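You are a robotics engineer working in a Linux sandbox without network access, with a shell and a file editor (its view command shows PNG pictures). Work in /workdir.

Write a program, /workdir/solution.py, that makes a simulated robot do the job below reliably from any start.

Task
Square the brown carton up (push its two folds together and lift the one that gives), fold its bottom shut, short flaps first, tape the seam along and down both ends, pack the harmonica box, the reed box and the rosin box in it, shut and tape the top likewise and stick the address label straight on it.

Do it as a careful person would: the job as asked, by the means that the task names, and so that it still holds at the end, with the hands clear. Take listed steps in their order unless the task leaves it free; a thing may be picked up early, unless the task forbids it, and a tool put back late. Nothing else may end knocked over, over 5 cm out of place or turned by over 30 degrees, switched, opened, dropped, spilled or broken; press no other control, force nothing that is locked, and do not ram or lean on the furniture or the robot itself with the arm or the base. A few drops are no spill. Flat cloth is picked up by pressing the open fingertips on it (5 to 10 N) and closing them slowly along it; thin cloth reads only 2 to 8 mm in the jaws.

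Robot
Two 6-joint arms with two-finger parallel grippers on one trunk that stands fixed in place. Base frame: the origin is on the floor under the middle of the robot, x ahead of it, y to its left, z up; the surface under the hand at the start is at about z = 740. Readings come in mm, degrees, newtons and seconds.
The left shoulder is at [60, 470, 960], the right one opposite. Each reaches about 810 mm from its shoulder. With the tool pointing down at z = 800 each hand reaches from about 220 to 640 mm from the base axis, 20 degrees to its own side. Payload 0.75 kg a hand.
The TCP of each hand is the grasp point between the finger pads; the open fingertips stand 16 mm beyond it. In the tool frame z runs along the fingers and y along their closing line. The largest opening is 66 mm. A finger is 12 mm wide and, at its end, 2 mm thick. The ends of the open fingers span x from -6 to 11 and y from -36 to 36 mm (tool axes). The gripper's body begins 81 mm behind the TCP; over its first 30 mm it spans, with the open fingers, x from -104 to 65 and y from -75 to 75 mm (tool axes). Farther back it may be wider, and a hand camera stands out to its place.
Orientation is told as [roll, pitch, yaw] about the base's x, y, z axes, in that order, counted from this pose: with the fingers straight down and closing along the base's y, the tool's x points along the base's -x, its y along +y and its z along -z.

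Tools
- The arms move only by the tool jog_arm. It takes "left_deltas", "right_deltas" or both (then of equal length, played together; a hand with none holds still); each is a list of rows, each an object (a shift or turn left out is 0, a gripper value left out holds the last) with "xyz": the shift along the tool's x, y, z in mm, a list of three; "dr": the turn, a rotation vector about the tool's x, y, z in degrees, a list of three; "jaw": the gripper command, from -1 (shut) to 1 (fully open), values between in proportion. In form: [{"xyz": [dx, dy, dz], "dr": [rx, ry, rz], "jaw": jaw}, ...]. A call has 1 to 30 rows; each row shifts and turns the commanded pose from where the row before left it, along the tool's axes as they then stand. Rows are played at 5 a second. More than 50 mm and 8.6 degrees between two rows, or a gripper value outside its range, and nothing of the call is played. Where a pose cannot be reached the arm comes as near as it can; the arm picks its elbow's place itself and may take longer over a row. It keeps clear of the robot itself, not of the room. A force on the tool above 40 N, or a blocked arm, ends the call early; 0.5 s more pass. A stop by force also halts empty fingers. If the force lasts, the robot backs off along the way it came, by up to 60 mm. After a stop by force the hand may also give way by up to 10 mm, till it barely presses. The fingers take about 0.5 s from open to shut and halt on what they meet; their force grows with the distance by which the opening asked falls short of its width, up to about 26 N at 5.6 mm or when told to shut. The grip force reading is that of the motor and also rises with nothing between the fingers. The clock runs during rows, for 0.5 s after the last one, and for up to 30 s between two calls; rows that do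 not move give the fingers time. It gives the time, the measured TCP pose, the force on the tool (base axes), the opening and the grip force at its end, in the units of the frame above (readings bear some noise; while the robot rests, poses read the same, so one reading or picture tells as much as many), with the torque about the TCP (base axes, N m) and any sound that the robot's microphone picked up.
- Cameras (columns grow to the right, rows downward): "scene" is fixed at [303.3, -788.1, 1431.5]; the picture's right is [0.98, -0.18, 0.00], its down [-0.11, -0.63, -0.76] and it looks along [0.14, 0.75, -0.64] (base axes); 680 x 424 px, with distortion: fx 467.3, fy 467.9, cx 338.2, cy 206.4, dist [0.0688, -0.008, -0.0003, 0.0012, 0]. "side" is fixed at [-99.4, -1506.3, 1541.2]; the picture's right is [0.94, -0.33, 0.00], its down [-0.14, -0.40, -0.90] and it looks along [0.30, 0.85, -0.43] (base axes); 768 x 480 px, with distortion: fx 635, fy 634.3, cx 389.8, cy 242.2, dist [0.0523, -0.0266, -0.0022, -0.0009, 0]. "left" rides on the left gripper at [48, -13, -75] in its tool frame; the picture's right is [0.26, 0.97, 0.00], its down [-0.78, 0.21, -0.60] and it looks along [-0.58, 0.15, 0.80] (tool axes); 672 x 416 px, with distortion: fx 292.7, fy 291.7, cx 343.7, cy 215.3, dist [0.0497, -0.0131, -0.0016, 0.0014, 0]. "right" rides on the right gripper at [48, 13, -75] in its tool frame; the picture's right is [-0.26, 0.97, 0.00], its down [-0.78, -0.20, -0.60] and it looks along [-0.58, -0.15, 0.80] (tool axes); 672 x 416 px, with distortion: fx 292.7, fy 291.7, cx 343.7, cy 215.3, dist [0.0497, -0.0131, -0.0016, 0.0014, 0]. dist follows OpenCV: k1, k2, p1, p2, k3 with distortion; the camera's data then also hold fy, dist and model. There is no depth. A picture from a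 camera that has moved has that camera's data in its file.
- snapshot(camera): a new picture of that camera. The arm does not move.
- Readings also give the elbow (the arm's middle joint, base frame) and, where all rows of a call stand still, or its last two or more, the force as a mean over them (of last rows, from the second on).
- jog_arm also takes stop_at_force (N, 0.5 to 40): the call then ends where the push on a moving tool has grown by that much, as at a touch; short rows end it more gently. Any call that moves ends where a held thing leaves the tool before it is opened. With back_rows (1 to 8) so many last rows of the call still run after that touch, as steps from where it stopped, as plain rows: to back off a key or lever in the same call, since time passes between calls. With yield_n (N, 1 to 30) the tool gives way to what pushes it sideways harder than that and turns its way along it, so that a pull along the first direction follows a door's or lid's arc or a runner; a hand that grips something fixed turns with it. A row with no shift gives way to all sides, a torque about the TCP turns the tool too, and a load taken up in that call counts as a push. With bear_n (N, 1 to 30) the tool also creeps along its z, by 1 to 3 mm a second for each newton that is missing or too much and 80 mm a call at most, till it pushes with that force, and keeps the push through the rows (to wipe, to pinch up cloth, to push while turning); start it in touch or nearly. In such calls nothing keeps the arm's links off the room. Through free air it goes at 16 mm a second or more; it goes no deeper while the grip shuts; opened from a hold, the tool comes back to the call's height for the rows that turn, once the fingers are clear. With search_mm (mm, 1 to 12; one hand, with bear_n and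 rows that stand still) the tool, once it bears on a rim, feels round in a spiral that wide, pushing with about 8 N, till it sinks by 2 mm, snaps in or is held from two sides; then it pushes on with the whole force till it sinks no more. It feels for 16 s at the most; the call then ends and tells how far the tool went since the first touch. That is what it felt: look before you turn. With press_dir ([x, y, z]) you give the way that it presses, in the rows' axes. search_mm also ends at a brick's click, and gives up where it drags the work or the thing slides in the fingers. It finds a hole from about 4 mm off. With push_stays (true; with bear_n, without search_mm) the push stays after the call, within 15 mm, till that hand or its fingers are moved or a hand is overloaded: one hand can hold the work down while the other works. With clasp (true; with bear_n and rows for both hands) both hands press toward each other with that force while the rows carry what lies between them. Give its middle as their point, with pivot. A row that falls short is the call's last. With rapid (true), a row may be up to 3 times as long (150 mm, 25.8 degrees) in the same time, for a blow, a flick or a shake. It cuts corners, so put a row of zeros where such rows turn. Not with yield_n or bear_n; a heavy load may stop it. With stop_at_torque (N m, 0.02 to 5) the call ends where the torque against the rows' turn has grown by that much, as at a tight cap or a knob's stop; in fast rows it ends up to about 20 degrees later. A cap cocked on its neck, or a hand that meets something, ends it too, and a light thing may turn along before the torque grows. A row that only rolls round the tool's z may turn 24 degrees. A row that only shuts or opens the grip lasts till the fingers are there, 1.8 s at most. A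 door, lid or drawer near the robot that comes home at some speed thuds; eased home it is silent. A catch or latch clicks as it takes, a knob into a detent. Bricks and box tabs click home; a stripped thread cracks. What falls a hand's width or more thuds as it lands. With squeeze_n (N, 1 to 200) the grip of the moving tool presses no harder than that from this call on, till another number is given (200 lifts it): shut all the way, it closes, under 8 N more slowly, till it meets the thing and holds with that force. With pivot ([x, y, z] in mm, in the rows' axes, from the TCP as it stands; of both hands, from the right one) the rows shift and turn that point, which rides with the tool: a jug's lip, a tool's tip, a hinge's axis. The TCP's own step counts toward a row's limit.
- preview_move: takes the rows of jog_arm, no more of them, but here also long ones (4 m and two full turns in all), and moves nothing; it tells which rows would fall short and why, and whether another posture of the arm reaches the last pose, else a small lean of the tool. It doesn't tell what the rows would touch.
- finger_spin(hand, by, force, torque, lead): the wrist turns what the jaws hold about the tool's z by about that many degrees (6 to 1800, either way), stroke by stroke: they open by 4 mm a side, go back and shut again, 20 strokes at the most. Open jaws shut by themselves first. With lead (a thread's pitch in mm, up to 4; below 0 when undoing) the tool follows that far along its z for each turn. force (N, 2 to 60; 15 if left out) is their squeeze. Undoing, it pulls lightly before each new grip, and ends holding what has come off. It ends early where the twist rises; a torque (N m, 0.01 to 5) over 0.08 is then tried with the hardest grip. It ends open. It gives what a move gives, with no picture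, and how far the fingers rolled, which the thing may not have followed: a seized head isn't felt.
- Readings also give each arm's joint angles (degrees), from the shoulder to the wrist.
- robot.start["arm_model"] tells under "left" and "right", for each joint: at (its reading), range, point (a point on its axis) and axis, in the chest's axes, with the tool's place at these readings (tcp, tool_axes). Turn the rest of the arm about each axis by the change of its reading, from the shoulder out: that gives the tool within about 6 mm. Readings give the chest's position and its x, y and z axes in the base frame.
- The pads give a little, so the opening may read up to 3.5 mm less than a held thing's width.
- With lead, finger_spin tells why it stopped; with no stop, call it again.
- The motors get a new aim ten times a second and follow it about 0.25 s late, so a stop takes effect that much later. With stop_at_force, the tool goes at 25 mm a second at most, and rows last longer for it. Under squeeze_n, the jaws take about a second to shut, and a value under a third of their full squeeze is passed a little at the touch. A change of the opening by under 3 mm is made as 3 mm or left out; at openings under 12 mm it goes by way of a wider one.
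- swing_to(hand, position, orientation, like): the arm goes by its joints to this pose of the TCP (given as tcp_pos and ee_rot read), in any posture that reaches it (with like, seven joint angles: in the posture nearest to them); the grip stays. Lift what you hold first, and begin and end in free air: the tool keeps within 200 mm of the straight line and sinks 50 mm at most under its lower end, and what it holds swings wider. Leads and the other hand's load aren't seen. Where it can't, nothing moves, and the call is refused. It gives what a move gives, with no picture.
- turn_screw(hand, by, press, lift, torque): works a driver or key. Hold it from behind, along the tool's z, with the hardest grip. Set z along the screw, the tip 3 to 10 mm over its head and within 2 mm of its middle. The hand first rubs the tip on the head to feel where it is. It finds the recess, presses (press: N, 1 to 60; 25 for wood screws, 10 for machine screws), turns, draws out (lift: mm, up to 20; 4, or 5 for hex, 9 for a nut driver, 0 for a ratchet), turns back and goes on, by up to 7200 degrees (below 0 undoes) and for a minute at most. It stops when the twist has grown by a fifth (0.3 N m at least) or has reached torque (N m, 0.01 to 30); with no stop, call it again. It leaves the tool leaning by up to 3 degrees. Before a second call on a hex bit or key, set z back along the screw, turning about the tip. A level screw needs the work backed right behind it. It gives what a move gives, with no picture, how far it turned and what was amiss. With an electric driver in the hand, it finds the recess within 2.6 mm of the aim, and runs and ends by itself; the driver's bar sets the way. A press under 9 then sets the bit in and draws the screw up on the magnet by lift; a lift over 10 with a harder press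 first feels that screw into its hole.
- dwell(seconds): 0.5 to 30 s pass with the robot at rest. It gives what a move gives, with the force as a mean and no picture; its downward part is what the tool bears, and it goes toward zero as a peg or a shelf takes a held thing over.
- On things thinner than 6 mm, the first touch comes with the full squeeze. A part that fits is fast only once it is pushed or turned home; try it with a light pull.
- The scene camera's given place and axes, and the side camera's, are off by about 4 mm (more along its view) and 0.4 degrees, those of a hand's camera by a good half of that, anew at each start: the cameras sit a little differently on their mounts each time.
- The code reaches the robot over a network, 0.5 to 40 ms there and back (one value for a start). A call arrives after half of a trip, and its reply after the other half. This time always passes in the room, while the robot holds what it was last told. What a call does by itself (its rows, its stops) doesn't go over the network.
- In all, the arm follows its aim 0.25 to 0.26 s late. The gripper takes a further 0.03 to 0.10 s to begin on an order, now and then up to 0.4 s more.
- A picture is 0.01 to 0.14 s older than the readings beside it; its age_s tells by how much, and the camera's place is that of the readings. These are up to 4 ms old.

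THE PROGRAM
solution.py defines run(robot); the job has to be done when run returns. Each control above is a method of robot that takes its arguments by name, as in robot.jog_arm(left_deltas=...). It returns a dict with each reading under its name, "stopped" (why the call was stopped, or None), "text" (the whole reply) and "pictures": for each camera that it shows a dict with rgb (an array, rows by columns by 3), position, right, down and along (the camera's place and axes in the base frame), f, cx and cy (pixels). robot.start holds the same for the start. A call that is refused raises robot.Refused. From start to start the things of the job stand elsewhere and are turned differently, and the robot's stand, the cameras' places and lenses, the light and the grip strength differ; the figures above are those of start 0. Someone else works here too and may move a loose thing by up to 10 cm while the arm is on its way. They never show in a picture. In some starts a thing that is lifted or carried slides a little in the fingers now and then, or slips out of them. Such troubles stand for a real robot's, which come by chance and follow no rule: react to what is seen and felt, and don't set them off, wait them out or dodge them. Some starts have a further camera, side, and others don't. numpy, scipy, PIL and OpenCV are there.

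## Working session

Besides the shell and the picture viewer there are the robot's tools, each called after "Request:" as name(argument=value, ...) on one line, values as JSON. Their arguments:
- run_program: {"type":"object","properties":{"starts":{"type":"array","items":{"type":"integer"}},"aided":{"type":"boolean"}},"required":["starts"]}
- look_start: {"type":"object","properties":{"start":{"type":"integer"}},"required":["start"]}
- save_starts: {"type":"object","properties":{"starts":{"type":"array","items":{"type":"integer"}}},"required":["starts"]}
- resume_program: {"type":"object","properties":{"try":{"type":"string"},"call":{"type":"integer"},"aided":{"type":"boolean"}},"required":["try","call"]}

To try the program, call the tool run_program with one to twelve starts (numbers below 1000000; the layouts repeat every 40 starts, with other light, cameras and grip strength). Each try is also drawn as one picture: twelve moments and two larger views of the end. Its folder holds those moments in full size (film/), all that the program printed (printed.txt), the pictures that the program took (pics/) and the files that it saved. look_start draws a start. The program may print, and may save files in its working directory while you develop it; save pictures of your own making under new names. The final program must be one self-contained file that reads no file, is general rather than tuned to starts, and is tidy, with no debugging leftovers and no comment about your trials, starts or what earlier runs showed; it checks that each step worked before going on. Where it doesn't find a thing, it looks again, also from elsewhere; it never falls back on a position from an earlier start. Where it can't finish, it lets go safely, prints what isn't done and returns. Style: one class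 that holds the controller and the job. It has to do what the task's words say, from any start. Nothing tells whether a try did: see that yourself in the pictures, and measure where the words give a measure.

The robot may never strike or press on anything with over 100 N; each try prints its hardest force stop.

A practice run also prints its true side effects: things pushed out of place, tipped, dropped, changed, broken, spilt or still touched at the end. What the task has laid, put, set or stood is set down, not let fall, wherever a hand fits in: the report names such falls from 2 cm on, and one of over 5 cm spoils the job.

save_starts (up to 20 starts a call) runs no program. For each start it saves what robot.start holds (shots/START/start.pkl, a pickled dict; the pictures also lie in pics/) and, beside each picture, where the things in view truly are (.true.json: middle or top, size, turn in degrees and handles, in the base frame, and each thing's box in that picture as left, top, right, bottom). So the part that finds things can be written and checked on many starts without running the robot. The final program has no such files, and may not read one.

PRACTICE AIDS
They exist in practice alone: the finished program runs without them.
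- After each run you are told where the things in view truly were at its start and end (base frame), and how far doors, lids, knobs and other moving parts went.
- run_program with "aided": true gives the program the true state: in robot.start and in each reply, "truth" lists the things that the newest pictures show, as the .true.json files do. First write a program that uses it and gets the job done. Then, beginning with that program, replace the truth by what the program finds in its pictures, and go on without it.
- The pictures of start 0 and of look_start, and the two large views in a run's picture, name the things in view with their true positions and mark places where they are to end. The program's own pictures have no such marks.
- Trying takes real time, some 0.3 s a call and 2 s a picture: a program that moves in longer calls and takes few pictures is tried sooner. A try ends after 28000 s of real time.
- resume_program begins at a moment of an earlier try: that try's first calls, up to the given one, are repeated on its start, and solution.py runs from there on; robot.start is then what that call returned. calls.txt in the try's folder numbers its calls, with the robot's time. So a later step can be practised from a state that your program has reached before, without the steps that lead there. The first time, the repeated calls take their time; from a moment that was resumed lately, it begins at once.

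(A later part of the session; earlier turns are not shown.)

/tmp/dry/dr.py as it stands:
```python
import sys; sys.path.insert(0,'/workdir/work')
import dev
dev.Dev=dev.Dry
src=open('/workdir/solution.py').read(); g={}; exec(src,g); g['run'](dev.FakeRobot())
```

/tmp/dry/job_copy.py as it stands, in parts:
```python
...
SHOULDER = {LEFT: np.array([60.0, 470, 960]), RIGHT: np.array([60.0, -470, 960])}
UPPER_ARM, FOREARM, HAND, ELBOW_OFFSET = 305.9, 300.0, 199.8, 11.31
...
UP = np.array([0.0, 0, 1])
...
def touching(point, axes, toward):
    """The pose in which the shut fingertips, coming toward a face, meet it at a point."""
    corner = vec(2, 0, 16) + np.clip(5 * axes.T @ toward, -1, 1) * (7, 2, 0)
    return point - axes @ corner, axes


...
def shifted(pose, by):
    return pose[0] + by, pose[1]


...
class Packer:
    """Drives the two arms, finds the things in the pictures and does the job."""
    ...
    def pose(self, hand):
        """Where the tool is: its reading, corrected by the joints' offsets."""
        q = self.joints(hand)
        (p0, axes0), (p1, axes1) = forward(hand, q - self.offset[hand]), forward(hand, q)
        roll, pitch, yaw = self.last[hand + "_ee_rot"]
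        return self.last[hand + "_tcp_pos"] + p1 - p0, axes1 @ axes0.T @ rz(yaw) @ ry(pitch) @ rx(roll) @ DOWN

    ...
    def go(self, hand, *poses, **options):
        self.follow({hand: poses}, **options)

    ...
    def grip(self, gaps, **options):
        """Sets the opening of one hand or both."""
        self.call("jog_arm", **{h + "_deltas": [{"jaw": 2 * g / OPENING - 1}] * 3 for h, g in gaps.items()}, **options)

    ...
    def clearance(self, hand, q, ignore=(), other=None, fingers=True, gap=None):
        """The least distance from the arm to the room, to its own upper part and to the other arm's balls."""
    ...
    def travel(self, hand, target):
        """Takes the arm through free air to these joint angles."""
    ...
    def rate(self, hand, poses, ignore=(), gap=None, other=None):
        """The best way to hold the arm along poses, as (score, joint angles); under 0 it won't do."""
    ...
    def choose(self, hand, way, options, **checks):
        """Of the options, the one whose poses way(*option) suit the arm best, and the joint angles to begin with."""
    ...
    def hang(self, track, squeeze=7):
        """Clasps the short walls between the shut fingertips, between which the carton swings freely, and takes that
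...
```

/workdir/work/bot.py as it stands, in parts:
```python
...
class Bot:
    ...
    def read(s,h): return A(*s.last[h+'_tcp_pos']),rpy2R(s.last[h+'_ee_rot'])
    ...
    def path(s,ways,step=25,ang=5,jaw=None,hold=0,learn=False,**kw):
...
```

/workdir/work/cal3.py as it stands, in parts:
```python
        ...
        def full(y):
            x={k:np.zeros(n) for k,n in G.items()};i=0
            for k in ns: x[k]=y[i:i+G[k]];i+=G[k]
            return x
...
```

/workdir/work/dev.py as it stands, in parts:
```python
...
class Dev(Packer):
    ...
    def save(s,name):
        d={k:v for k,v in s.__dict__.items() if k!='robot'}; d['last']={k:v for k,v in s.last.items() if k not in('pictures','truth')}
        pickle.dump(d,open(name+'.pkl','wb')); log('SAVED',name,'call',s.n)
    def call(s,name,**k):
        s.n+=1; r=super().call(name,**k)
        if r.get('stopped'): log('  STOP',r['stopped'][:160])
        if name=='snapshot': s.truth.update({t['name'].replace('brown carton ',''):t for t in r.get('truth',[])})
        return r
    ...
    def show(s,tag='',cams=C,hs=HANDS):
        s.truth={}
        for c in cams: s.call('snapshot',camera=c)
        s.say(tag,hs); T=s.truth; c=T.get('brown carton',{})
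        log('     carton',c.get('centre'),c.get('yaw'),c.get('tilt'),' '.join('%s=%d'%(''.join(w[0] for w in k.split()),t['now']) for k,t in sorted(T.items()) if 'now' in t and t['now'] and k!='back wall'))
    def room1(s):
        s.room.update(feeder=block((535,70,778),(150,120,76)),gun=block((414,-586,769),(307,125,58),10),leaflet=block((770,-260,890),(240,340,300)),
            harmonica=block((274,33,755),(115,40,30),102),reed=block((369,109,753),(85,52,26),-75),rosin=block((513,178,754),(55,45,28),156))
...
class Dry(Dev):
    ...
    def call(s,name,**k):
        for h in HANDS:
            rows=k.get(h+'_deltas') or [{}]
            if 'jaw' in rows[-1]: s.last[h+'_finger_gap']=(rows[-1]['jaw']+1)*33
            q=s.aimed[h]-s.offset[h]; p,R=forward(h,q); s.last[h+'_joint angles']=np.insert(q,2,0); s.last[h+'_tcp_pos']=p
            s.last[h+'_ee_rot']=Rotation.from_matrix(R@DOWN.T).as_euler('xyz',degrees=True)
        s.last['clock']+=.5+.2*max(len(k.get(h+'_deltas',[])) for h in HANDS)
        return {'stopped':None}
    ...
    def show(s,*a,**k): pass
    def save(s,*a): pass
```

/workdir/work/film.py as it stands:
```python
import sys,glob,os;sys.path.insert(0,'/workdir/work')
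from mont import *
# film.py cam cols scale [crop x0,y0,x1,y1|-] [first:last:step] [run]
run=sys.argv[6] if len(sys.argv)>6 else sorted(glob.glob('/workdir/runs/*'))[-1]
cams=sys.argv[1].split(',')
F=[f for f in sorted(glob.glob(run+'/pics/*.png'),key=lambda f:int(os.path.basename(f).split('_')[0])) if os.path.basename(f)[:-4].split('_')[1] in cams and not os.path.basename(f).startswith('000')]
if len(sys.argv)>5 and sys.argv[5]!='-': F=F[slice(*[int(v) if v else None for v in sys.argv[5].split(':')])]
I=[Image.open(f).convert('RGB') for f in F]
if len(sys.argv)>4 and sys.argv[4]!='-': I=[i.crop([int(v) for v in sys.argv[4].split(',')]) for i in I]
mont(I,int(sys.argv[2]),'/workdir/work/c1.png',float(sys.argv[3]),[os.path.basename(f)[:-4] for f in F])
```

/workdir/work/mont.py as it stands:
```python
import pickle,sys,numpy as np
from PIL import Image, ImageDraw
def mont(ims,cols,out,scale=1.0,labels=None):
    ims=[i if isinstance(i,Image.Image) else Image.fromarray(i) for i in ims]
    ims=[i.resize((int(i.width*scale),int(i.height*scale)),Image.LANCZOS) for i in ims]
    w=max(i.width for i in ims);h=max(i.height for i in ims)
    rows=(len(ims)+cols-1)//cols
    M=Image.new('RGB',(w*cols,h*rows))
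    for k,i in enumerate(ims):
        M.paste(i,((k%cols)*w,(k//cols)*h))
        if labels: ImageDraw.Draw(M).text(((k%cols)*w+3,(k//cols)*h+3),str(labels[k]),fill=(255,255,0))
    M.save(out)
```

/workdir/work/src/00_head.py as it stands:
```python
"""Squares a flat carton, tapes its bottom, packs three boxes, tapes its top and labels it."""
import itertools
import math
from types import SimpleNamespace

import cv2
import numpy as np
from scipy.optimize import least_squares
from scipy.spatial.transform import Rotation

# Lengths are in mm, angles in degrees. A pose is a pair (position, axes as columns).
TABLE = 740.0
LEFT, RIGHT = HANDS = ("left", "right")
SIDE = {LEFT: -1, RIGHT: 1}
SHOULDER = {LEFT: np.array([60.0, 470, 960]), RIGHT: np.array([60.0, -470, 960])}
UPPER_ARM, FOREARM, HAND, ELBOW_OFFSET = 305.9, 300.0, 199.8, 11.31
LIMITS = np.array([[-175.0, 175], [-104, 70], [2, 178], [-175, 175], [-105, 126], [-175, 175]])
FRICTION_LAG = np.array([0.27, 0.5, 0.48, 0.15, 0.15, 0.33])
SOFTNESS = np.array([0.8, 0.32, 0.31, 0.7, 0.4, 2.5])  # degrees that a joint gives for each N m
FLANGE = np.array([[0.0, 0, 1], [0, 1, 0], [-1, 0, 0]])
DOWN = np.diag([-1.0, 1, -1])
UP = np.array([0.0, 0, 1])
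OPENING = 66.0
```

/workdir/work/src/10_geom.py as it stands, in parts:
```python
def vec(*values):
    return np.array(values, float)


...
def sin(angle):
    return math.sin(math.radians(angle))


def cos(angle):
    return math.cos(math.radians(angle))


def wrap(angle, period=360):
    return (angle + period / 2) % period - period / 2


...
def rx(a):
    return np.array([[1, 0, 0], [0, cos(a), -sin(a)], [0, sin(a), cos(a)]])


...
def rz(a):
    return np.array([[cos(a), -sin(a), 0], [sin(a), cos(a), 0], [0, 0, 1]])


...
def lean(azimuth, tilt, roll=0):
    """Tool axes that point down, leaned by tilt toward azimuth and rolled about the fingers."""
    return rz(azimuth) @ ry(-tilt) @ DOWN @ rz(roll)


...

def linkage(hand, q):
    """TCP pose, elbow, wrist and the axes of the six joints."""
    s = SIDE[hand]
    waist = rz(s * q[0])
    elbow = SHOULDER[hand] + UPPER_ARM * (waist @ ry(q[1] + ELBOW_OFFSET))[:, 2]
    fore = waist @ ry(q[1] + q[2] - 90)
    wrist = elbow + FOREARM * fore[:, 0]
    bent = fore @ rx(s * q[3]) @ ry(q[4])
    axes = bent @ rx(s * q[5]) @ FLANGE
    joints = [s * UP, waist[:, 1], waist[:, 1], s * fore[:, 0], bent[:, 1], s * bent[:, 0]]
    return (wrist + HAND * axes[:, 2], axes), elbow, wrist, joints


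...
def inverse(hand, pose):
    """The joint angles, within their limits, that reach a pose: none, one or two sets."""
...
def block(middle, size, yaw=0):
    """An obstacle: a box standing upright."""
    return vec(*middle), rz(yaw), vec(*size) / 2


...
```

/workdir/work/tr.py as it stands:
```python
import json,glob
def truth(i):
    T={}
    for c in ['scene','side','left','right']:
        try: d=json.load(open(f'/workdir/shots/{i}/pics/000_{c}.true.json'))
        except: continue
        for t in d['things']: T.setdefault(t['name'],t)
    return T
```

```bash
cd /workdir/work; cat > src/52_stand.py <<'E'

    def stand_up(self, middle, yaw, place, new_yaw):
        """Takes the lying tube by its upper near flap and stands it at place, that end up."""
        def tipped(pitch, share, lift=0):
            """The tube pitched up over its far lower edge, share of the way from where it lay."""
            frame = rz(yaw + share * wrap(new_yaw - yaw))
            back = share * (BREADTH * (sin(pitch) - 1) - TALL * cos(pitch))
            centre = vec(*middle + share * (place - middle), TABLE + BREADTH * cos(pitch) + TALL * sin(pitch) + lift)
            return centre + frame @ vec(0, back, 0), frame @ rx(90 - pitch)

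        def hold(box, along, tilt, roll, back=0):
            tool = lean(0, tilt, roll)
            return placed(box, (vec(along, BREADTH - 2, TALL - 11) - back * tool[:, 2], tool))

        track = [tipped(0, 0), tipped(10, 0, 2), tipped(25, 0, 3), tipped(40, 0, 4), tipped(57, 0, 15), tipped(60, 0.5, 30),
                 tipped(62, 1, 20), tipped(64, 1), tipped(72, 1, -1), tipped(81, 1, -1), tipped(90, 1)]

        def way(*option):
            return [hold(track[0], *option, 60), *[hold(box, *option) for box in track], hold(track[-1], *option, 60)]

        self.grip({LEFT: 36})
        option, q = self.choose(LEFT, way, itertools.product((-45, -70), (30, 40, 50), (0, 180)), ignore=("carton",))
        self.travel(LEFT, q)
        poses = way(*option)
        self.go(LEFT, poses[1], step=10)
        self.show("at")
        self.grip({LEFT: 0})
        for k in (3, 5, 7, 9, 11):
            self.go(LEFT, *poses[k - 1:k + 1], step=10, angle=3)
            self.show("tip")
        self.grip({LEFT: 30})
        self.go(LEFT, poses[-1], step=10)
        self.show("free")
E
python3 - <<'E'
import re
p='/workdir/work/src/00_head.py'; s=open(p).read()
s+='''# Half sizes of the squared carton: along its seam, across it, up its walls and up to the edges of its open flaps.
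LENGTH, BREADTH, WALL, TALL = 123.5, 88.5, 50.5, 137.0
'''
open(p,'w').write(s)
p='/workdir/work/src/10_geom.py'; s=open(p).read()
s=s.replace('''def linkage(''','''def placed(frame, pose):
    """A pose that is told in a frame, in the frame's own terms."""
    return frame[0] + frame[1] @ pose[0], frame[1] @ pose[1]


def linkage(''')
open(p,'w').write(s)
E
cat > ../solution.py <<'E'
import sys; sys.path.insert(0,'/workdir/work')
from dev import *
def run(robot):
    b=Dev(robot,'032/s2'); b.room1()
    b.room['carton']=block((397,-266,828),(276,260,178))
    b.travel(RIGHT,inverse(RIGHT,(vec(400,-600,1050),lean(0,10)))[0])
    b.stand_up(vec(397,-266),-89,vec(400,-200),-40)
    b.save('s3')
E
cd /tmp/dry; python3 dr.py
```

```text
   left chooses (-45, 30, 0) score -1000Traceback (most recent call last):
  File "/tmp/dry/dr.py", line 4, in <module>
    src=open('/workdir/solution.py').read(); g={}; exec(src,g); g['run'](dev.FakeRobot())
                                                                ~~~~~~~~^^^^^^^^^^^^^^^^^
  File "<string>", line 7, in run
  File "/tmp/dry/job_copy.py", line 531, in stand_up
    option, q = self.choose(LEFT, way, itertools.product((-45, -70), (30, 40, 50), (0, 180)), ignore=("carton",))
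                ~~~~~~~~~~~^^^^^^^^^^^^^^^^^^^^^^^^^^^^^^^^^^^^^^^^^^^^^^^^^^^^^^^^^^^^^^^^^^^^^^^^^^^^^^^^^^^^^^
  File "/tmp/dry/job_copy.py", line 429, in choose
    raise RuntimeError(f"the {hand} hand has no room or reach for the next move")
RuntimeError: the left hand has no room or reach for the next move
```

```bash
cd /workdir/work; cat >> dev.py <<'E'
def explain(b,hand,poses,ignore=()):
    for p in poses:
        w=p[0]-HAND*p[1][:,2]-SHOULDER[hand]
        print(p[0].round(),round(np.linalg.norm(w)),[(q.round(),round(b.clearance(hand,q,ignore,None,False))) for q in inverse(hand,p)])
def _choose(s,hand,way,options,**k):
    options=list(options)
    try: return Packer.choose(s,hand,way,options,**k)
    except RuntimeError:
        if not s.quiet:
            o=max(options,key=lambda o:(s.rate(hand,way(*o),**k)[0],sum(bool(inverse(hand,p)) for p in way(*o)))); print(o); explain(s,hand,way(*o),k.get('ignore',()))
        raise
Dry.choose=_choose
E
cd /tmp/dry; python3 dr.py 2>&1 | grep -v '^  File\|^    '
```

```text
   left chooses (-45, 30, 0) score -1000
(-45, 50, 0)
[ 231. -178.  915.] 501 [(array([  85.,   50.,   80., -131.,   52.,   55.]), 4), (array([  85.,   50.,   80.,   49.,  -52., -125.]), 4)]
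[ 270. -223.  915.] 550 [(array([  82.,   59.,   61., -128.,   43.,   47.]), 6), (array([  82.,   59.,   61.,   52.,  -43., -133.]), 6)]
[ 287. -223.  960.] 551 [(array([  80.,   52.,   60., -114.,   33.,   40.]), 64), (array([  80.,   52.,   60.,   66.,  -33., -140.]), 64)]
[ 319. -222. 1013.] 569 [(array([ 76.,  48.,  51., -72.,  24.,   7.]), 80), (array([  76.,   48.,   51.,  108.,  -24., -173.]), 80)]
[ 355. -222. 1047.] 599 [(array([ 70.,  54.,  29., -23.,  35., -32.]), 80), (array([ 70.,  54.,  29., 157., -35., 148.]), 80)]
[ 400. -221. 1071.] 640 []
[ 354. -205. 1085.] 635 []
[ 329. -215. 1074.] 682 []
[ 336. -207. 1053.] 667 []
[ 363. -174. 1043.] 632 []
[ 393. -138. 1026.] 595 [(array([ 69.,  49.,  33., -33.,  58.,  32.]), 80), (array([  69.,   49.,   33.,  147.,  -58., -148.]), 80)]
[ 421. -105. 1003.] 562 [(array([ 63.,  39.,  55., -27.,  41.,  36.]), 80), (array([  63.,   39.,   55.,  153.,  -41., -144.]), 80)]
[ 386.  -75. 1042.] 536 [(array([ 65.,  28.,  67., -29.,  42.,  39.]), 80), (array([  65.,   28.,   67.,  151.,  -42., -141.]), 80)]
Traceback (most recent call last):
RuntimeError: the left hand has no room or reach for the next move
```

```bash
cd /workdir/work; cat > lay.py <<'E'
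import sys; sys.path.insert(0,'/workdir/work')
from tr import *
import numpy as np, cv2
def rect(c,s,yaw):
    a=np.radians(yaw); R=np.array([[np.cos(a),-np.sin(a)],[np.sin(a),np.cos(a)]])
    return np.array(c[:2])+np.array([(-1,-1),(1,-1),(1,1),(-1,1)])*np.array(s[:2])/2@R.T
ims=[]
for i in range(40):
    T=truth(i); im=np.full((190,330,3),255,np.uint8)
    px=lambda P:np.round(np.column_stack([(500-P[:,1])/4,(860-P[:,0])/4])).astype(np.int32)
    for v in range(-800,600,100): cv2.line(im,*[tuple(p) for p in px(np.array([[100,v],[860,v]]))],(180,180,180) if v==0 else (235,235,235))
    for v in range(200,900,100): cv2.line(im,*[tuple(p) for p in px(np.array([[v,500],[v,-820]]))],(180,180,180) if v==400 else (235,235,235))
    c=T['brown carton']; a=np.radians(c['yaw'])
    cv2.fillPoly(im,[px(rect(np.array(c['centre'][:2])+85*np.array([np.cos(a),np.sin(a)]),(410,274),c['yaw']))],(110,160,200))
    for k,t in T.items():
        if 'size' in t and 'centre' in t and 'carton' not in k:
            col={'har':(0,0,220),'ree':(0,200,220),'ros':(0,160,0),'lab':(60,60,60),'add':(255,0,255),'blu':(220,100,0)}.get(k[:3],(150,150,150))
            cv2.polylines(im,[px(rect(t['centre'],t['size'],t['yaw']))],True,col,1)
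    cv2.putText(im,str(i),(3,14),0,.5,(0,0,0)); cv2.rectangle(im,(0,0),(329,189),(0,0,0)); ims.append(im)
cv2.imwrite('/workdir/work/c1.png',np.vstack([np.hstack(ims[r*5:r*5+5]) for r in range(8)]))
E
python3 lay.py
```

```text
(no output)
```

View /workdir/work/c1.png

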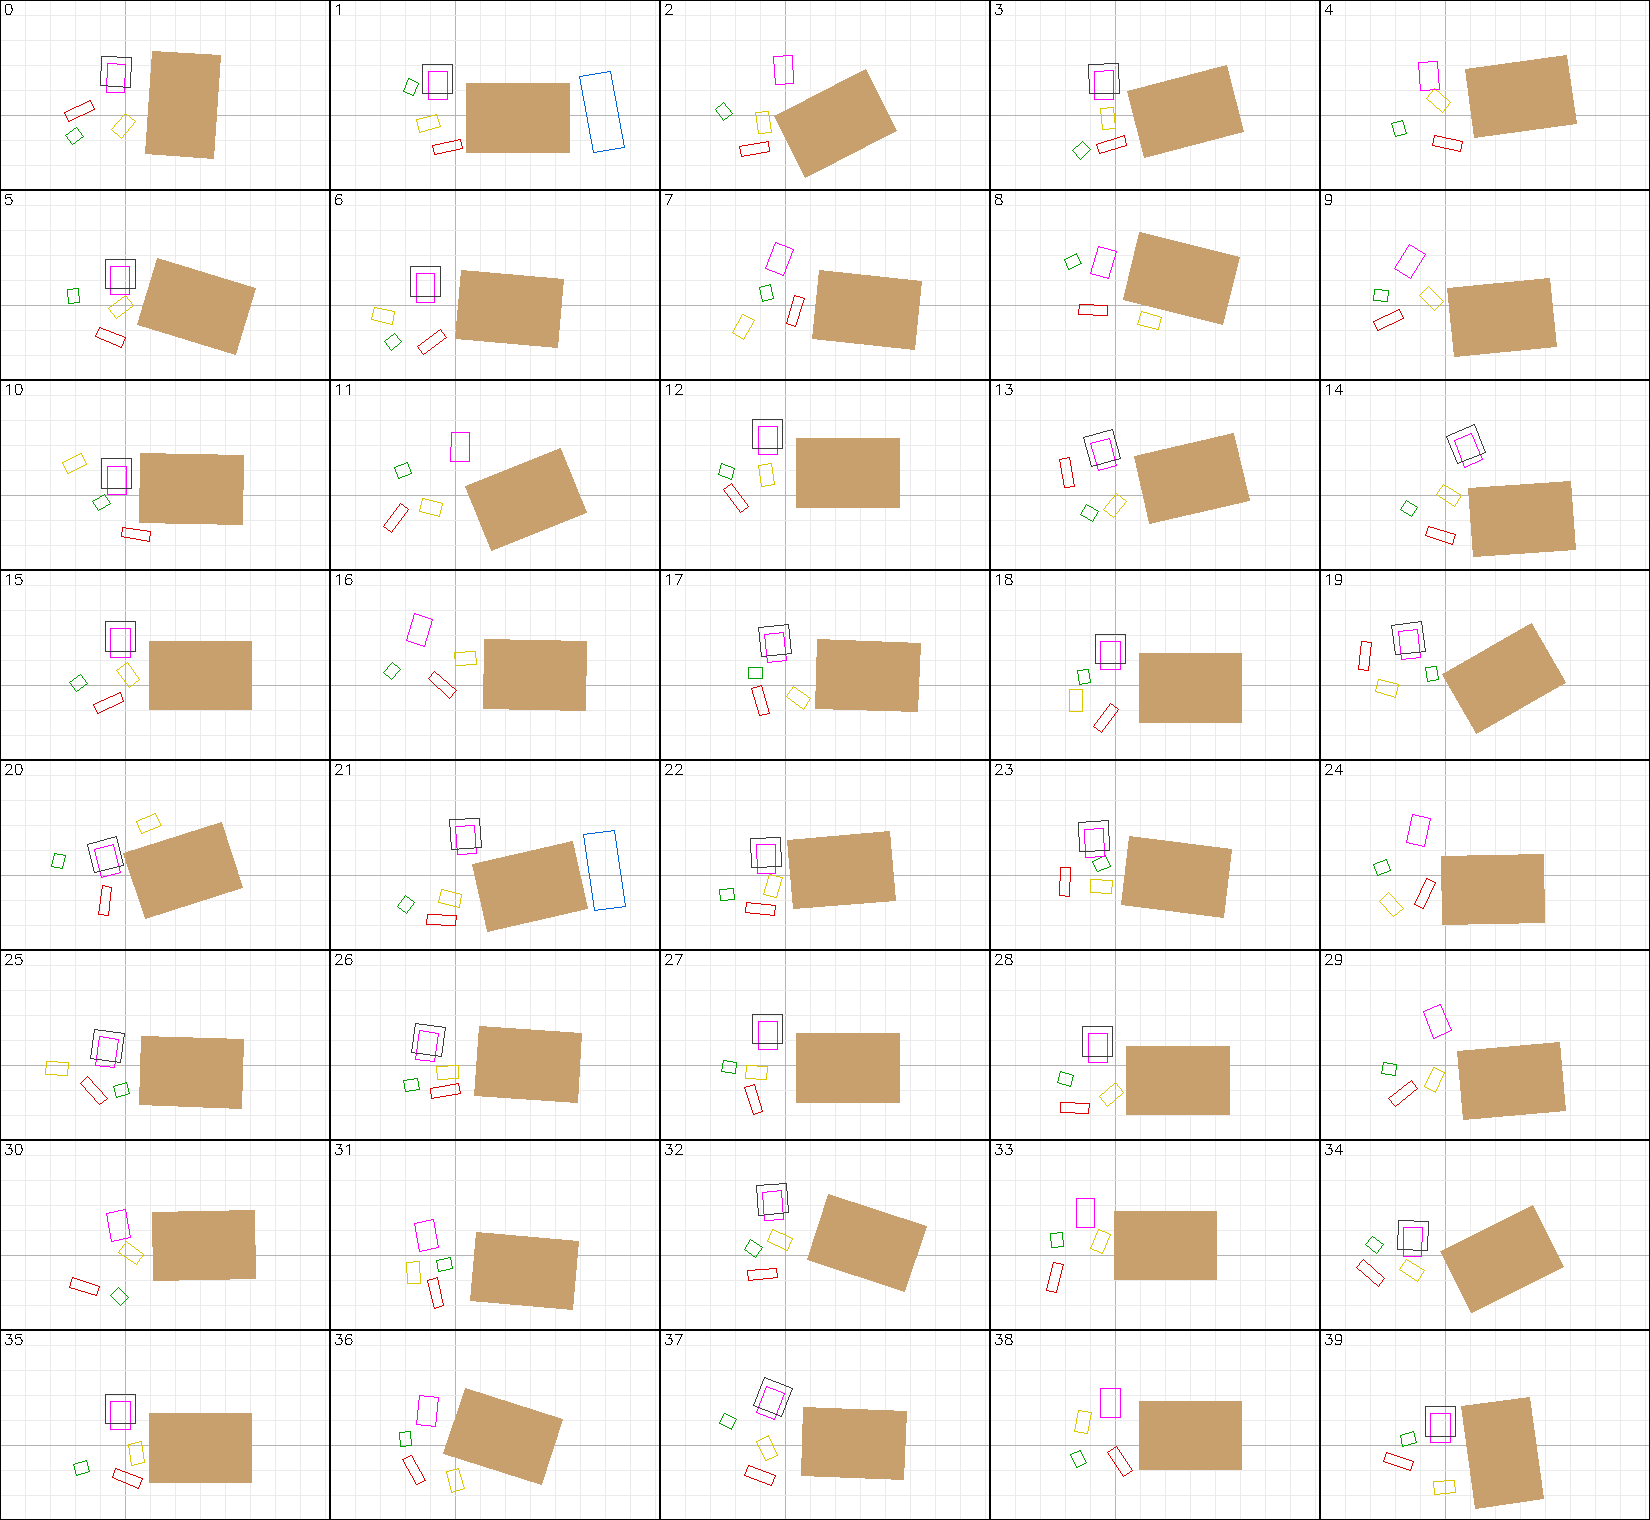

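```bash
cd /workdir/work; cat > src/52_stand.py <<'E'

    def stand_up(self, middle, yaw, place, new_yaw):
        """Takes the lying tube by its upper near flap and stands it at place, that end up."""
        def tipped(pitch, lift):
            """The tube pitched up over its far lower edge, which comes to its place as it begins to hang."""
            share = min(pitch / 55, 1)
            axes = rz(yaw + share * wrap(new_yaw - yaw)) @ rx(90 - pitch)
            first = vec(*middle, 0) + rz(yaw) @ vec(0, -TALL, 0)
            last = vec(*place, 0) + rz(new_yaw) @ (vec(0, -BREADTH, 0) + rx(90 - max(pitch, 62)) @ vec(0, 2 * BREADTH, 2 * TALL))
            centre = first + share * (last - first) - axes @ vec(0, BREADTH, TALL)
            return vec(*centre[:2], TABLE + BREADTH * cos(pitch) + TALL * sin(pitch) + lift), axes

        def hold(box, along, tilt, roll, back=0):
            tool = lean(0, tilt, roll)
            return placed(box, (vec(along, BREADTH - 2, TALL - 11) - back * tool[:, 2], tool))

        track = [tipped(*step) for step in ((0, 0), (10, 2), (20, 3), (30, 3), (40, 4), (55, 12), (62, 12), (64, 0), (72, -1), (81, -1), (90, 0))]

        def way(*option):
            return [hold(track[0], *option, 50), *[hold(box, *option) for box in track], hold(track[-1], *option, 50)]

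        self.grip({LEFT: 36})
        option, q = self.choose(LEFT, way, [(*spot, roll) for spot in ((-55, 50), (-70, 40), (-70, 30)) for roll in (0, 180)], ignore=("carton",))
        self.travel(LEFT, q)
        poses = way(*option)
        self.go(LEFT, poses[1], step=10)
        self.show("at")
        self.grip({LEFT: 0})
        for k in (3, 5, 7, 9, 11):
            self.go(LEFT, *poses[k - 1:k + 1], step=10, angle=3)
            self.show("tip")
        self.grip({LEFT: 30})
        self.go(LEFT, poses[-1], step=10)
        self.show("free")
E
sed -i 's/vec(400,-200),-40)/vec(385,-170),-50)/' ../solution.py; cd /tmp/dry; python3 dr.py 2>&1 | grep -v '^  File\|^    '
```

```text
   left chooses (-55, 50, 0) score -1000
(-55, 50, 0)
[ 237. -175.  915.] 499 [(array([  85.,   50.,   80., -132.,   52.,   55.]), 4), (array([  85.,   50.,   80.,   48.,  -52., -125.]), 4)]
[ 270. -213.  915.] 540 [(array([  82.,   57.,   65., -130.,   44.,   49.]), 5), (array([  82.,   57.,   65.,   50.,  -44., -131.]), 5)]
[ 277. -202.  960.] 543 [(array([  83.,   50.,   64., -108.,   42.,   37.]), 60), (array([  83.,   50.,   64.,   72.,  -42., -143.]), 60)]
[ 283. -191.  997.] 555 [(array([ 83.,  47.,  59., -87.,  45.,  25.]), 80), (array([  83.,   47.,   59.,   93.,  -45., -155.]), 80)]
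[ 290. -182. 1026.] 572 [(array([ 83.,  46.,  50., -71.,  51.,  17.]), 80), (array([  83.,   46.,   50.,  109.,  -51., -163.]), 80)]
[ 296. -174. 1047.] 589 [(array([ 82.,  48.,  39., -59.,  59.,  13.]), 80), (array([  82.,   48.,   39.,  121.,  -59., -167.]), 80)]
[ 307. -164. 1068.] 610 []
[ 306. -165. 1066.] 607 []
[ 314. -158. 1053.] 596 [(array([ 78.,  48.,  32., -43.,  64.,  23.]), 80), (array([  78.,   48.,   32.,  137.,  -64., -157.]), 80)]
[ 347. -130. 1043.] 571 [(array([ 73.,  38.,  51., -37.,  52.,  27.]), 80), (array([  73.,   38.,   51.,  143.,  -52., -153.]), 80)]
[ 383. -100. 1026.] 546 [(array([ 66.,  33.,  63., -28.,  40.,  26.]), 80), (array([  66.,   33.,   63.,  152.,  -40., -154.]), 80)]
[ 416.  -72. 1003.] 526 [(array([ 59.,  30.,  71., -14.,  30.,  17.]), 80), (array([  59.,   30.,   71.,  166.,  -30., -163.]), 80)]
[ 391.  -43. 1035.] 502 [(array([ 60.,  21.,  79., -14.,  31.,  19.]), 80), (array([  60.,   21.,   79.,  166.,  -31., -161.]), 80)]
Traceback (most recent call last):
RuntimeError: the left hand has no room or reach for the next move
```

```bash
cd /workdir/work; python3 - <<'E'
p='/workdir/work/src/52_stand.py'; s=open(p).read()
a=s.index('        def tipped'); b=s.index('        def hold')
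s=s[:a]+'''        def tipped(pitch, lift):
            """The tube pitched up over its far lower edge, which is drawn to its place on the way."""
            late = max(pitch, 60)
            frame = rz(yaw + (late - 60) / 30 * wrap(new_yaw - yaw))
            first = vec(*middle, 0) + rz(yaw) @ vec(0, -TALL, 0)
            last = vec(*place, 0) + frame @ (vec(0, -BREADTH, 0) + rx(90 - late) @ vec(0, 2 * BREADTH, 2 * TALL))
            axes = frame @ rx(90 - pitch)
            centre = first + min(pitch / 50, 1) * (last - first) - axes @ vec(0, BREADTH, TALL)
            return vec(*centre[:2], TABLE + BREADTH * cos(pitch) + TALL * sin(pitch) + lift), axes

'''+s[b:]
s=s.replace("((0, 0), (10, 2), (20, 3), (30, 3), (40, 4), (55, 12), (62, 12), (64, 0), (72, -1), (81, -1), (90, 0))","((0, 0), (10, 2), (20, 3), (30, 4), (40, 6), (50, 8), (60, 8), (68, 5), (76, 4), (84, 3), (90, 0))")
open(p,'w').write(s)
E
cd /tmp/dry; python3 dr.py 2>&1 | grep -v '^  File\|^    '
```

```text
   left chooses (-55, 50, 0) score -1
(-55, 50, 0)
[ 237. -175.  915.] 499 [(array([  85.,   50.,   80., -132.,   52.,   55.]), 4), (array([  85.,   50.,   80.,   48.,  -52., -125.]), 4)]
[ 270. -213.  915.] 540 [(array([  82.,   57.,   65., -130.,   44.,   49.]), 5), (array([  82.,   57.,   65.,   50.,  -44., -131.]), 5)]
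[ 280. -194.  960.] 521 [(array([  80.,   46.,   73., -122.,   36.,   49.]), 63), (array([  80.,   46.,   73.,   58.,  -36., -131.]), 63)]
[ 290. -174.  997.] 511 [(array([  78.,   37.,   76., -108.,   28.,   43.]), 80), (array([  78.,   37.,   76.,   72.,  -28., -137.]), 80)]
[ 299. -155. 1027.] 507 [(array([ 75.,  31.,  78., -86.,  21.,  27.]), 80), (array([  75.,   31.,   78.,   94.,  -21., -153.]), 80)]
[ 308. -136. 1049.] 507 [(array([ 72.,  26.,  78., -52.,  18.,  -0.]), 80)]
[ 317. -116. 1062.] 509 [(array([ 68.,  23.,  77., -19.,  21., -26.]), 80), (array([ 68.,  23.,  77., 161., -21., 154.]), 80)]
[ 316. -116. 1063.] 520 [(array([ 67.,  24.,  73.,  -0.,  27., -36.]), 80)]
[ 350. -121. 1054.] 542 [(array([ 65.,  29.,  64.,  -5.,  33., -21.]), 80), (array([ 65.,  29.,  64., 175., -33., 159.]), 80)]
[ 381. -112. 1042.] 550 [(array([62., 32., 61., -8., 36., -8.]), 80), (array([ 62.,  32.,  61., 172., -36., 172.]), 80)]
[ 405.  -93. 1023.] 542 [(array([ 60.,  32.,  65., -10.,  34.,   5.]), 80), (array([  60.,   32.,   65.,  170.,  -34., -175.]), 80)]
[ 416.  -72. 1003.] 526 [(array([ 59.,  30.,  71., -14.,  30.,  17.]), 80), (array([  59.,   30.,   71.,  166.,  -30., -163.]), 80)]
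[ 391.  -43. 1035.] 502 [(array([ 60.,  21.,  79., -14.,  31.,  19.]), 80), (array([  60.,   21.,   79.,  166.,  -31., -161.]), 80)]
Traceback (most recent call last):
RuntimeError: the left hand has no room or reach for the next move
```

```bash
cd /workdir/work; python3 - <<'E'
p='/workdir/work/src/52_stand.py'; s=open(p).read()
s=s.replace("""            return placed(box, (vec(along, BREADTH - 2, TALL - 11) - back * tool[:, 2], tool))""","""            flap = placed(box, (vec(0, BREADTH - 2, WALL), rx(-8)))
            return placed(flap, (vec(along, 0, TALL - WALL - 11) - back * tool[:, 2], tool))""")
s=s.replace("self.grip({LEFT: 36})","self.grip({LEFT: 48})").replace("self.grip({LEFT: 30})","self.grip({LEFT: 40})")
open(p,'w').write(s)
E
cd /tmp/dry; python3 dr.py 2>&1 | grep -v '^  File\|^    '
```

```text
   left chooses (-70, 40, 0) score 16
```

Request:
resume_program(try="032_start1", call=56, aided=true)

```text
start 1: the program ran to its end; ended at 176 s after 27 calls; force stops 0; side effects: none; picture: runs/037_start1/film.png
truly, at the start (base frame, mm): brown carton middle [390.0, -165.0, 742.0], turned -90.0 degrees; harmonica box middle [274.0, 33.0, 755.0], turned 102.0 degrees; brown carton inside top [345.0, -165.0, 828.0], turned -90.0 degrees; reed box middle [369.0, 109.0, 753.0], turned -75.0 degrees; rosin box middle [513.0, 178.0, 754.0], turned 156.0 degrees; address label middle [520.0, 70.0, 815.0], turned -90.0 degrees; brown carton back wall middle [390.0, -335.0, 752.0], turned to 178.0 degrees (shut 90.0, open 0.0); brown carton back top flap middle [484.0, -335.0, 752.0], turned to 0.0 degrees (shut 90.0, open 0.0); brown carton front top flap middle [484.0, -165.0, 742.0], turned to 0.0 degrees (shut 90.0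, open 0.0); brown carton left wall middle [390.0, -130.0, 749.0], turned to 2.0 degrees (shut 90.0, open 0.0); brown carton left top flap middle [480.0, -130.0, 749.0], turned to 0.0 degrees (shut 90.0, open 0.0); brown carton back bottom flap middle [296.0, -335.0, 752.0], turned to 0.0 degrees (shut 90.0, open 0.0); brown carton front bottom flap middle [296.0, -165.0, 742.0], turned to 0.0 degrees (shut 90.0, open 0.0); brown carton left bottom flap middle [300.0, -130.0, 749.0], turned to 0.0 degrees (shut 90.0, open 0.0); label feeder middle [546.0, 70.0, 777.0], turned -90.0 degrees; blue tape gun middle [414.0, -586.0, 769.0], turned 10.0 degrees
truly, at the end (base frame, mm): brown carton middle [312.0, -221.0, 876.0], turned -50.0 degrees; harmonica box middle [274.0, 33.0, 755.0], turned 102.0 degrees; brown carton inside top [379.0, -166.0, 921.0], turned -50.0 degrees; reed box middle [369.0, 109.0, 753.0], turned -75.0 degrees; rosin box middle [513.0, 178.0, 754.0], turned 156.0 degrees; address label middle [520.0, 70.0, 815.0], turned -90.0 degrees; brown carton back bottom flap middle [446.0, -110.0, 970.0], turned to -1.3 degrees (shut 90.0, open 0.0); brown carton left bottom flap middle [301.0, -72.0, 966.0], turned to -0.0 degrees (shut 90.0, open 0.0); brown carton back wall middle [446.0, -111.0, 876.0], turned to 90.0 degrees (shut 90.0, open 0.0); brown carton left wall middle [301.0, -72.0, 876.0], turned to 90.0 degrees (shut 90.0, open 0.0); brown carton front bottom flap middle [312.0, -221.0, 970.0], turned to 0.1 degrees (shut 90.0, open 0.0); brown carton right bottom flap middle [456.0, -260.0, 966.0], turned to 0.0 degrees (shut 90.0, open 0.0); brown carton back top flap middle [445.0, -111.0, 783.0], turned to 0.2 degrees (shut 90.0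, open 0.0); brown carton left top flap middle [301.0, -72.0, 787.0], turned to -0.0 degrees (shut 90.0, open 0.0); brown carton right wall middle [456.0, -260.0, 876.0], turned to 90.0 degrees (shut 90.0, open 0.0); blue tape gun middle [414.0, -586.0, 769.0], turned 10.0 degrees
truly, parts that move: brown carton back wall turns from 90 (shut) to 0 (open) degrees: 178 at the start, 84.2 to 178 on the way, 90 at the end; brown carton back top flap turns from 90 (shut) to 0 (open) degrees: 0 at the start, 0 to 0.2 on the way, 0.2 at the end; brown carton front top flap turns from 90 (shut) to 0 (open) degrees: 0 at the start, 0 to 2.4 on the way, 1.4 at the end; brown carton left wall turns from 90 (shut) to 0 (open) degrees: 2 at the start, 2 to 95.8 on the way, 90 at the end; brown carton left top flap turns from 90 (shut) to 0 (open) degrees: 0 at the start, 0 to 0 on the way, -0 at the end; brown carton back bottom flap turns from 90 (shut) to 0 (open) degrees: 0 at the start, -5.4 to 0 on the way, -1.3 at the end; brown carton front bottom flap turns from 90 (shut) to 0 (open) degrees: 0 at the start, 0 to 0.2 on the way, 0.1 at the end; brown carton left bottom flap turns from 90 (shut) to 0 (open) degrees: 0 at the start, 0 to 0 on the way, -0 at the end
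```

```bash
cd /workdir; work/lg; python3 work/film.py scene 4 0.75 160,40,680,400
```

```text
   left chooses (-70, 40, 0) score 16
at #63 t=158 L p[ 271 -198  929] e[0.8 0.4 3.4] F[-1 12  2] g47.7 R p[ 398 -601 1054] e[-1.5 -0.6  3.8] F[ 1  0 -1] g65.5
     carton [397.0, -272.0, 742.0] -89.0 0 fbf=0 ftf=0 lw=94 rw=94
tip #67 t=162 L p[ 295 -160 1001] e[ 1.3 -0.2 -6.5] F[ 2 -9 -3] g2.5 R p[ 399 -601 1054] e[-1.3 -0.5  4.3] F[ 1  0 -2] g65.5
     carton [349.0, -238.0, 789.0] -89.0 22 bbf=-5 fbf=0 ftf=2 lw=95 rw=95
tip #70 t=165 L p[ 317 -120 1048] e[ 1.8  0.  -8.2] F[ 1 -1 -4] g2.5 R p[ 399 -601 1055] e[-1.3 -0.6  4.6] F[ 1  2 -1] g65.5
     carton [286.0, -194.0, 835.0] -89.0 45 bbf=-3 fbf=0 lw=94 rw=94
tip #73 t=167 L p[ 325 -101 1065] e[ 0.1  0.4 -2.7] F[-6  9 -4] g2.3 R p[ 398 -601 1055] e[-1.5 -0.9  5.1] F[ 1  0 -1] g65.5
     carton [221.0, -166.0, 876.0] -89.0 64 bbf=-3 fbf=0 ftf=1 lw=90 rw=90
tip #76 t=170 L p[ 385  -94 1042] e[ 0.2  0.9 -1.2] F[-6 10 -5] g2.3 R p[ 398 -601 1055] e[-1.5 -0.9  5.4] F[ 1 -1 -1] g65.5
     carton [267.0, -209.0, 889.0] -68.0 81 bbf=-3 fbf=0 ftf=1 lw=90 rw=90
tip #79 t=172 L p[ 415  -53 1001] e[ 0.9  0.7 -0.9] F[  7 -11   2] g2.3 R p[ 398 -601 1056] e[-1.5 -1.1  5.6] F[1 0 0] g65.5
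     carton [315.0, -222.0, 891.0] -50.0 95 bbf=-3 fbf=0 lw=90 rw=90
free #83 t=176 L p[ 398  -26 1035] e[-0.1 -0.4 -5.1] F[  6 -10   2] g40.3 R p[ 399 -601 1056] e[-1.2 -1.2  6.1] F[2 0 0] g65.5
     carton [312.0, -221.0, 876.0] -50.0 90 bbf=-1 btf=0 fbf=0 lw=90 rw=90
SAVED s3 call 83
```

View /workdir/work/c1.png

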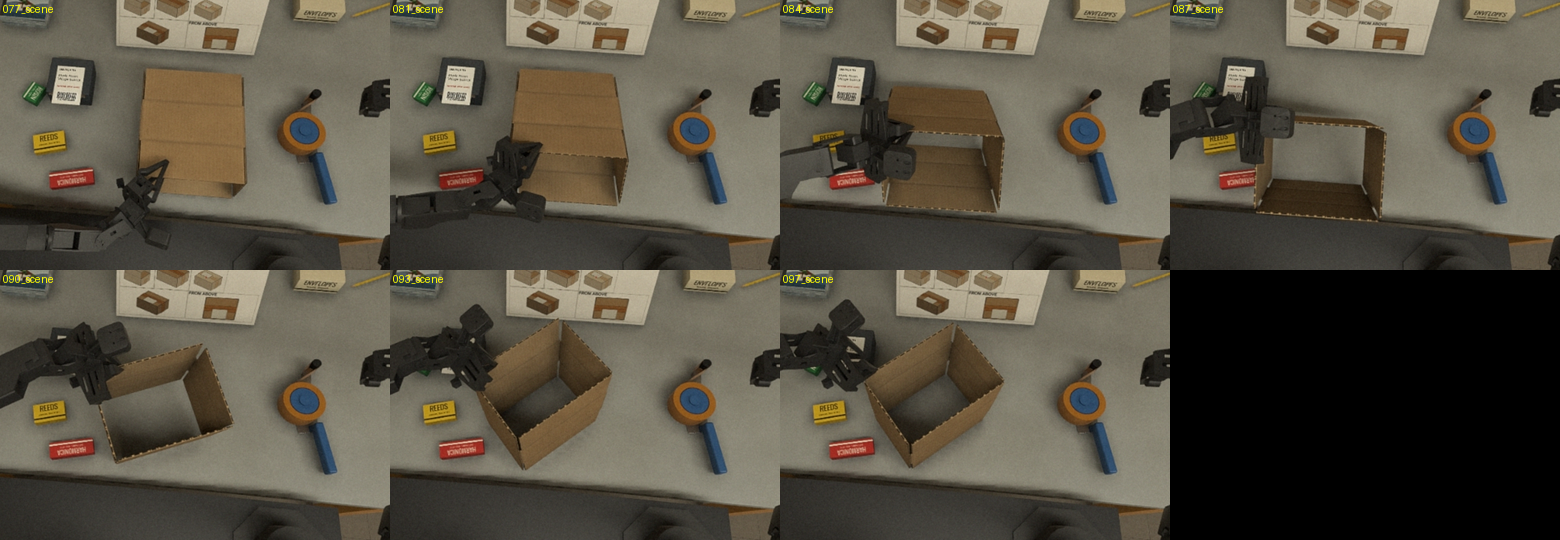

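```bash
cd /workdir/work
cat > src/60_fold.py <<'E'

    # ---- Folding the flaps

    def fold_short(self, top, end, over=150):
        """Folds in the short flap at one end (1 or -1) of the opening top, so far that it springs back to level."""
        def push(angle, roll, back=0):
            normal = vec(end * cos(angle), 0, sin(angle))
            point = vec(end * 120, 0, -3.5) + 62 * vec(-end * sin(angle), 0, cos(angle)) + (3.5 + back) * normal
            tool = lean(90 + 90 * end, np.interp(angle, (0, 40, 110, 150), (30, 5, 5, -8)), roll)
            return placed(top, touching(point, tool, -normal))

        def way(roll):
            return [shifted(push(0, roll, 15), 45 * UP), push(0, roll, 12), *[push(a, roll) for a in np.linspace(0, over, 11)],
                    push(120, roll, 5), push(90, roll, 10), shifted(push(90, roll, 10), 100 * UP)]

        self.grip({RIGHT: 0})
        option, q = self.choose(RIGHT, way, [(0,), (180,)], ignore=("carton",))
        self.travel(RIGHT, q)
        poses = way(*option)
        self.go(RIGHT, *poses[1:6], step=8); self.show("45")
        self.go(RIGHT, *poses[6:9], step=8); self.show("90")
        self.go(RIGHT, *poses[9:11], step=8); self.show("120")
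        self.go(RIGHT, *poses[11:13], step=8); self.show("150")
        self.go(RIGHT, *poses[13:], step=12); self.show("free")
E
cat > ../solution.py <<'E'
import sys; sys.path.insert(0,'/workdir/work')
from dev import *
def run(robot):
    b=Dev(robot,'037/s3'); b.room1()
    b.room['carton']=block((379,-166,876),(247,177,274),-50)
    b.travel(LEFT,inverse(LEFT,(vec(330,150,1050),lean(-50,30)))[0])
    top=(vec(379,-166,927),rz(-50))
    b.fold_short(top,1)
    b.fold_short(top,-1)
    b.call('dwell',seconds=20); b.show('later')
    b.save('s4')
E
cd /tmp/dry; python3 dr.py 2>&1 | grep -v '^  File\|^    '
```

```text
   right chooses (0,) score 21
   right chooses (180,) score 16
```

Request:
resume_program(try="037_start1", call=83, aided=true)

```text
start 1: the program ran to its end; ended at 240 s after 38 calls; force stops 0; side effects: none; picture: runs/038_start1/film.png
truly, at the start (base frame, mm): brown carton middle [390.0, -165.0, 742.0], turned -90.0 degrees; harmonica box middle [274.0, 33.0, 755.0], turned 102.0 degrees; brown carton inside top [345.0, -165.0, 828.0], turned -90.0 degrees; reed box middle [369.0, 109.0, 753.0], turned -75.0 degrees; rosin box middle [513.0, 178.0, 754.0], turned 156.0 degrees; address label middle [520.0, 70.0, 815.0], turned -90.0 degrees; brown carton back wall middle [390.0, -335.0, 752.0], turned to 178.0 degrees (shut 90.0, open 0.0); brown carton back top flap middle [484.0, -335.0, 752.0], turned to 0.0 degrees (shut 90.0, open 0.0); brown carton front top flap middle [484.0, -165.0, 742.0], turned to 0.0 degrees (shut 90.0, open 0.0); brown carton left wall middle [390.0, -130.0, 749.0], turned to 2.0 degrees (shut 90.0, open 0.0); brown carton left top flap middle [480.0, -130.0, 749.0], turned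 to 0.0 degrees (shut 90.0, open 0.0); brown carton back bottom flap middle [296.0, -335.0, 752.0], turned to 0.0 degrees (shut 90.0, open 0.0); brown carton front bottom flap middle [296.0, -165.0, 742.0], turned to 0.0 degrees (shut 90.0, open 0.0); brown carton left bottom flap middle [300.0, -130.0, 749.0], turned to 0.0 degrees (shut 90.0, open 0.0); label feeder middle [546.0, 70.0, 777.0], turned -90.0 degrees; blue tape gun middle [414.0, -586.0, 769.0], turned 10.0 degrees
truly, at the end (base frame, mm): brown carton middle [257.0, -153.0, 876.0], turned -47.0 degrees; harmonica box middle [245.0, 72.0, 755.0], turned 96.0 degrees; brown carton inside top [321.0, -94.0, 921.0], turned -47.0 degrees; reed box middle [369.0, 109.0, 753.0], turned -75.0 degrees; rosin box middle [513.0, 178.0, 754.0], turned 156.0 degrees; address label middle [520.0, 70.0, 815.0], turned -90.0 degrees; brown carton front bottom flap middle [257.0, -152.0, 970.0], turned to 0.1 degrees (shut 90.0, open 0.0); brown carton back bottom flap middle [393.0, -43.0, 970.0], turned to -1.3 degrees (shut 90.0, open 0.0); brown carton right bottom flap middle [404.0, -184.0, 966.0], turned to 6.4 degrees (shut 90.0, open 0.0); brown carton left bottom flap middle [242.0, -8.0, 966.0], turned to -0.0 degrees (shut 90.0, open 0.0); brown carton back wall middle [392.0, -43.0, 876.0], turned to 93.8 degrees (shut 90.0, open 0.0); brown carton right wall middle [407.0, -188.0, 876.0], turned to 86.2 degrees (shut 90.0, open 0.0); brown carton left wall middle [242.0, -8.0, 876.0], turned to 86.2 degrees (shut 90.0, open 0.0); brown carton right top flap middle [407.0, -188.0, 787.0], turned to 0.0 degrees (shut 90.0, open 0.0); brown carton front top flap middle [257.0, -152.0, 783.0], turned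 to 1.0 degrees (shut 90.0, open 0.0); brown carton back top flap middle [392.0, -44.0, 783.0], turned to 0.7 degrees (shut 90.0, open 0.0)
truly, parts that move: brown carton back wall turns from 90 (shut) to 0 (open) degrees: 178 at the start, 84.2 to 178 on the way, 93.8 at the end; brown carton back top flap turns from 90 (shut) to 0 (open) degrees: 0 at the start, 0 to 4.1 on the way, 0.7 at the end; brown carton front top flap turns from 90 (shut) to 0 (open) degrees: 0 at the start, -3 to 1.8 on the way, 1 at the end; brown carton left wall turns from 90 (shut) to 0 (open) degrees: 2 at the start, 2 to 95.8 on the way, 86.2 at the end; brown carton left top flap turns from 90 (shut) to 0 (open) degrees: 0 at the start, 0 to 0.5 on the way, 0.5 at the end; brown carton back bottom flap turns from 90 (shut) to 0 (open) degrees: 0 at the start, -5.4 to 0 on the way, -1.3 at the end; brown carton front bottom flap turns from 90 (shut) to 0 (open) degrees: 0 at the start, 0 to 0.2 on the way, 0.1 at the end; brown carton left bottom flap turns from 90 (shut) to 0 (open) degrees: 0 at the start, 0 to 0 on the way, -0 at the end
```

```bash
cd /workdir; work/lg; python3 work/film.py scene 4 0.75 160,40,680,400
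```

```text
   right chooses (0,) score 21
45 #89 t=189 L p[ 330  154 1046] e[ 0.4  3.7 -3.9] F[ 3 -3 -1] g40.3 R p[ 436 -234  985] e[ 1.9 -2.8 -0.8] F[8 3 3] g0.0
     carton [279.0, -182.0, 876.0] -50.0 90 bbf=-1 btf=0 fbf=0 ftf=1 lw=85 rbf=4 rw=85
90 #92 t=191 L p[ 330  154 1046] e[ 0.3  3.8 -3.8] F[ 2 -3  0] g40.3 R p[ 417 -211  943] e[ 2.8 -3.1  0.1] F[ 2 -1  4] g0.0
     carton [255.0, -154.0, 876.0] -48.0 90 bbf=-1 btf=0 fbf=0 ftf=1 lw=85 rbf=3 rw=85
120 #95 t=193 L p[ 330  154 1046] e[ 0.3  3.9 -3.8] F[ 2 -4  0] g40.3 R p[ 418 -209  919] e[ 3.4 -0.1  7.1] F[ 3  0 12] g0.0
     carton [257.0, -151.0, 876.0] -47.0 90 bbf=-1 btf=1 fbf=0 lw=85 rbf=5 rw=85
150 #98 t=195 L p[ 330  154 1046] e[ 0.2  4.  -3.8] F[ 2 -2  0] g40.3 R p[ 436 -215  919] e[ 9.2  8.5 32.4] F[ 2  1 33] g0.0
     carton [268.0, -158.0, 886.0] -48.0 90 bbf=-1 btf=4 fbf=0 ftf=-3 lw=85 rbf=20 rw=85
free #101 t=199 L p[ 330  154 1046] e[ 0.1  4.2 -3.7] F[ 2 -2  0] g40.3 R p[ 414 -208 1052] e[-0.2 -0.2 -1.4] F[-2 -2 -3] g0.0
     carton [257.0, -153.0, 876.0] -47.0 90 bbf=-1 btf=0 fbf=0 ftf=1 lw=86 rbf=6 rw=86
   right chooses (180,) score 16
45 #106 t=210 L p[ 330  154 1047] e[ 0.   4.4 -3.3] F[ 2 -1 -1] g40.3 R p[322 -96 984] e[ 0.3  1.5 -1. ] F[5 8 1] g0.0
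     carton [257.0, -153.0, 876.0] -47.0 90 bbf=-1 btf=0 fbf=0 ftf=1 ltf=0 lw=86 rbf=6 rw=86
90 #109 t=212 L p[ 330  154 1047] e[ 0.   4.4 -3.3] F[ 1 -1 -1] g40.3 R p[ 342 -120  944] e[0.2 1.6 1.1] F[3 4 1] g0.0
     carton [257.0, -153.0, 876.0] -47.0 90 bbf=-1 btf=0 fbf=0 ftf=1 lw=86 rbf=6 rw=86
120 #112 t=214 L p[ 330  155 1047] e[ 0.   4.5 -3.2] F[ 2 -1  0] g40.3 R p[ 341 -118  913] e[0.8 1.8 0.9] F[0 1 3] g0.0
     carton [257.0, -153.0, 876.0] -47.0 90 bbf=-1 btf=0 fbf=0 ftf=1 lw=86 rbf=6 rw=86
150 #115 t=215 L p[ 330  155 1047] e[ 0.   4.5 -3.1] F[ 2 -2 -1] g40.3 R p[ 328 -104  889] e[-0.7  1.9  2.3] F[0 1 2] g0.0
     carton [257.0, -153.0, 876.0] -47.0 90 bbf=-1 btf=0 fbf=0 ftf=1 lw=86 rbf=6 rw=86
free #118 t=219 L p[ 330  155 1047] e[-0.1  4.6 -3. ] F[ 0 -1  0] g40.3 R p[ 342 -120 1052] e[ 1.   1.  -0.9] F[-2 -3 -4] g0.0
     carton [257.0, -153.0, 876.0] -47.0 90 bbf=-1 btf=0 fbf=0 ftf=1 lw=86 rbf=6 rw=86
later #121 t=240 L p[ 330  155 1048] e[-0.2  5.  -2.2] F[ 0 -1  0] g40.3 R p[ 342 -119 1055] e[0.6 2.1 2.2] F[0 0 0] g0.0
     carton [257.0, -153.0, 876.0] -47.0 90 bbf=-1 btf=0 fbf=0 ftf=1 lw=86 rbf=6 rw=86
SAVED s4 call 121
```

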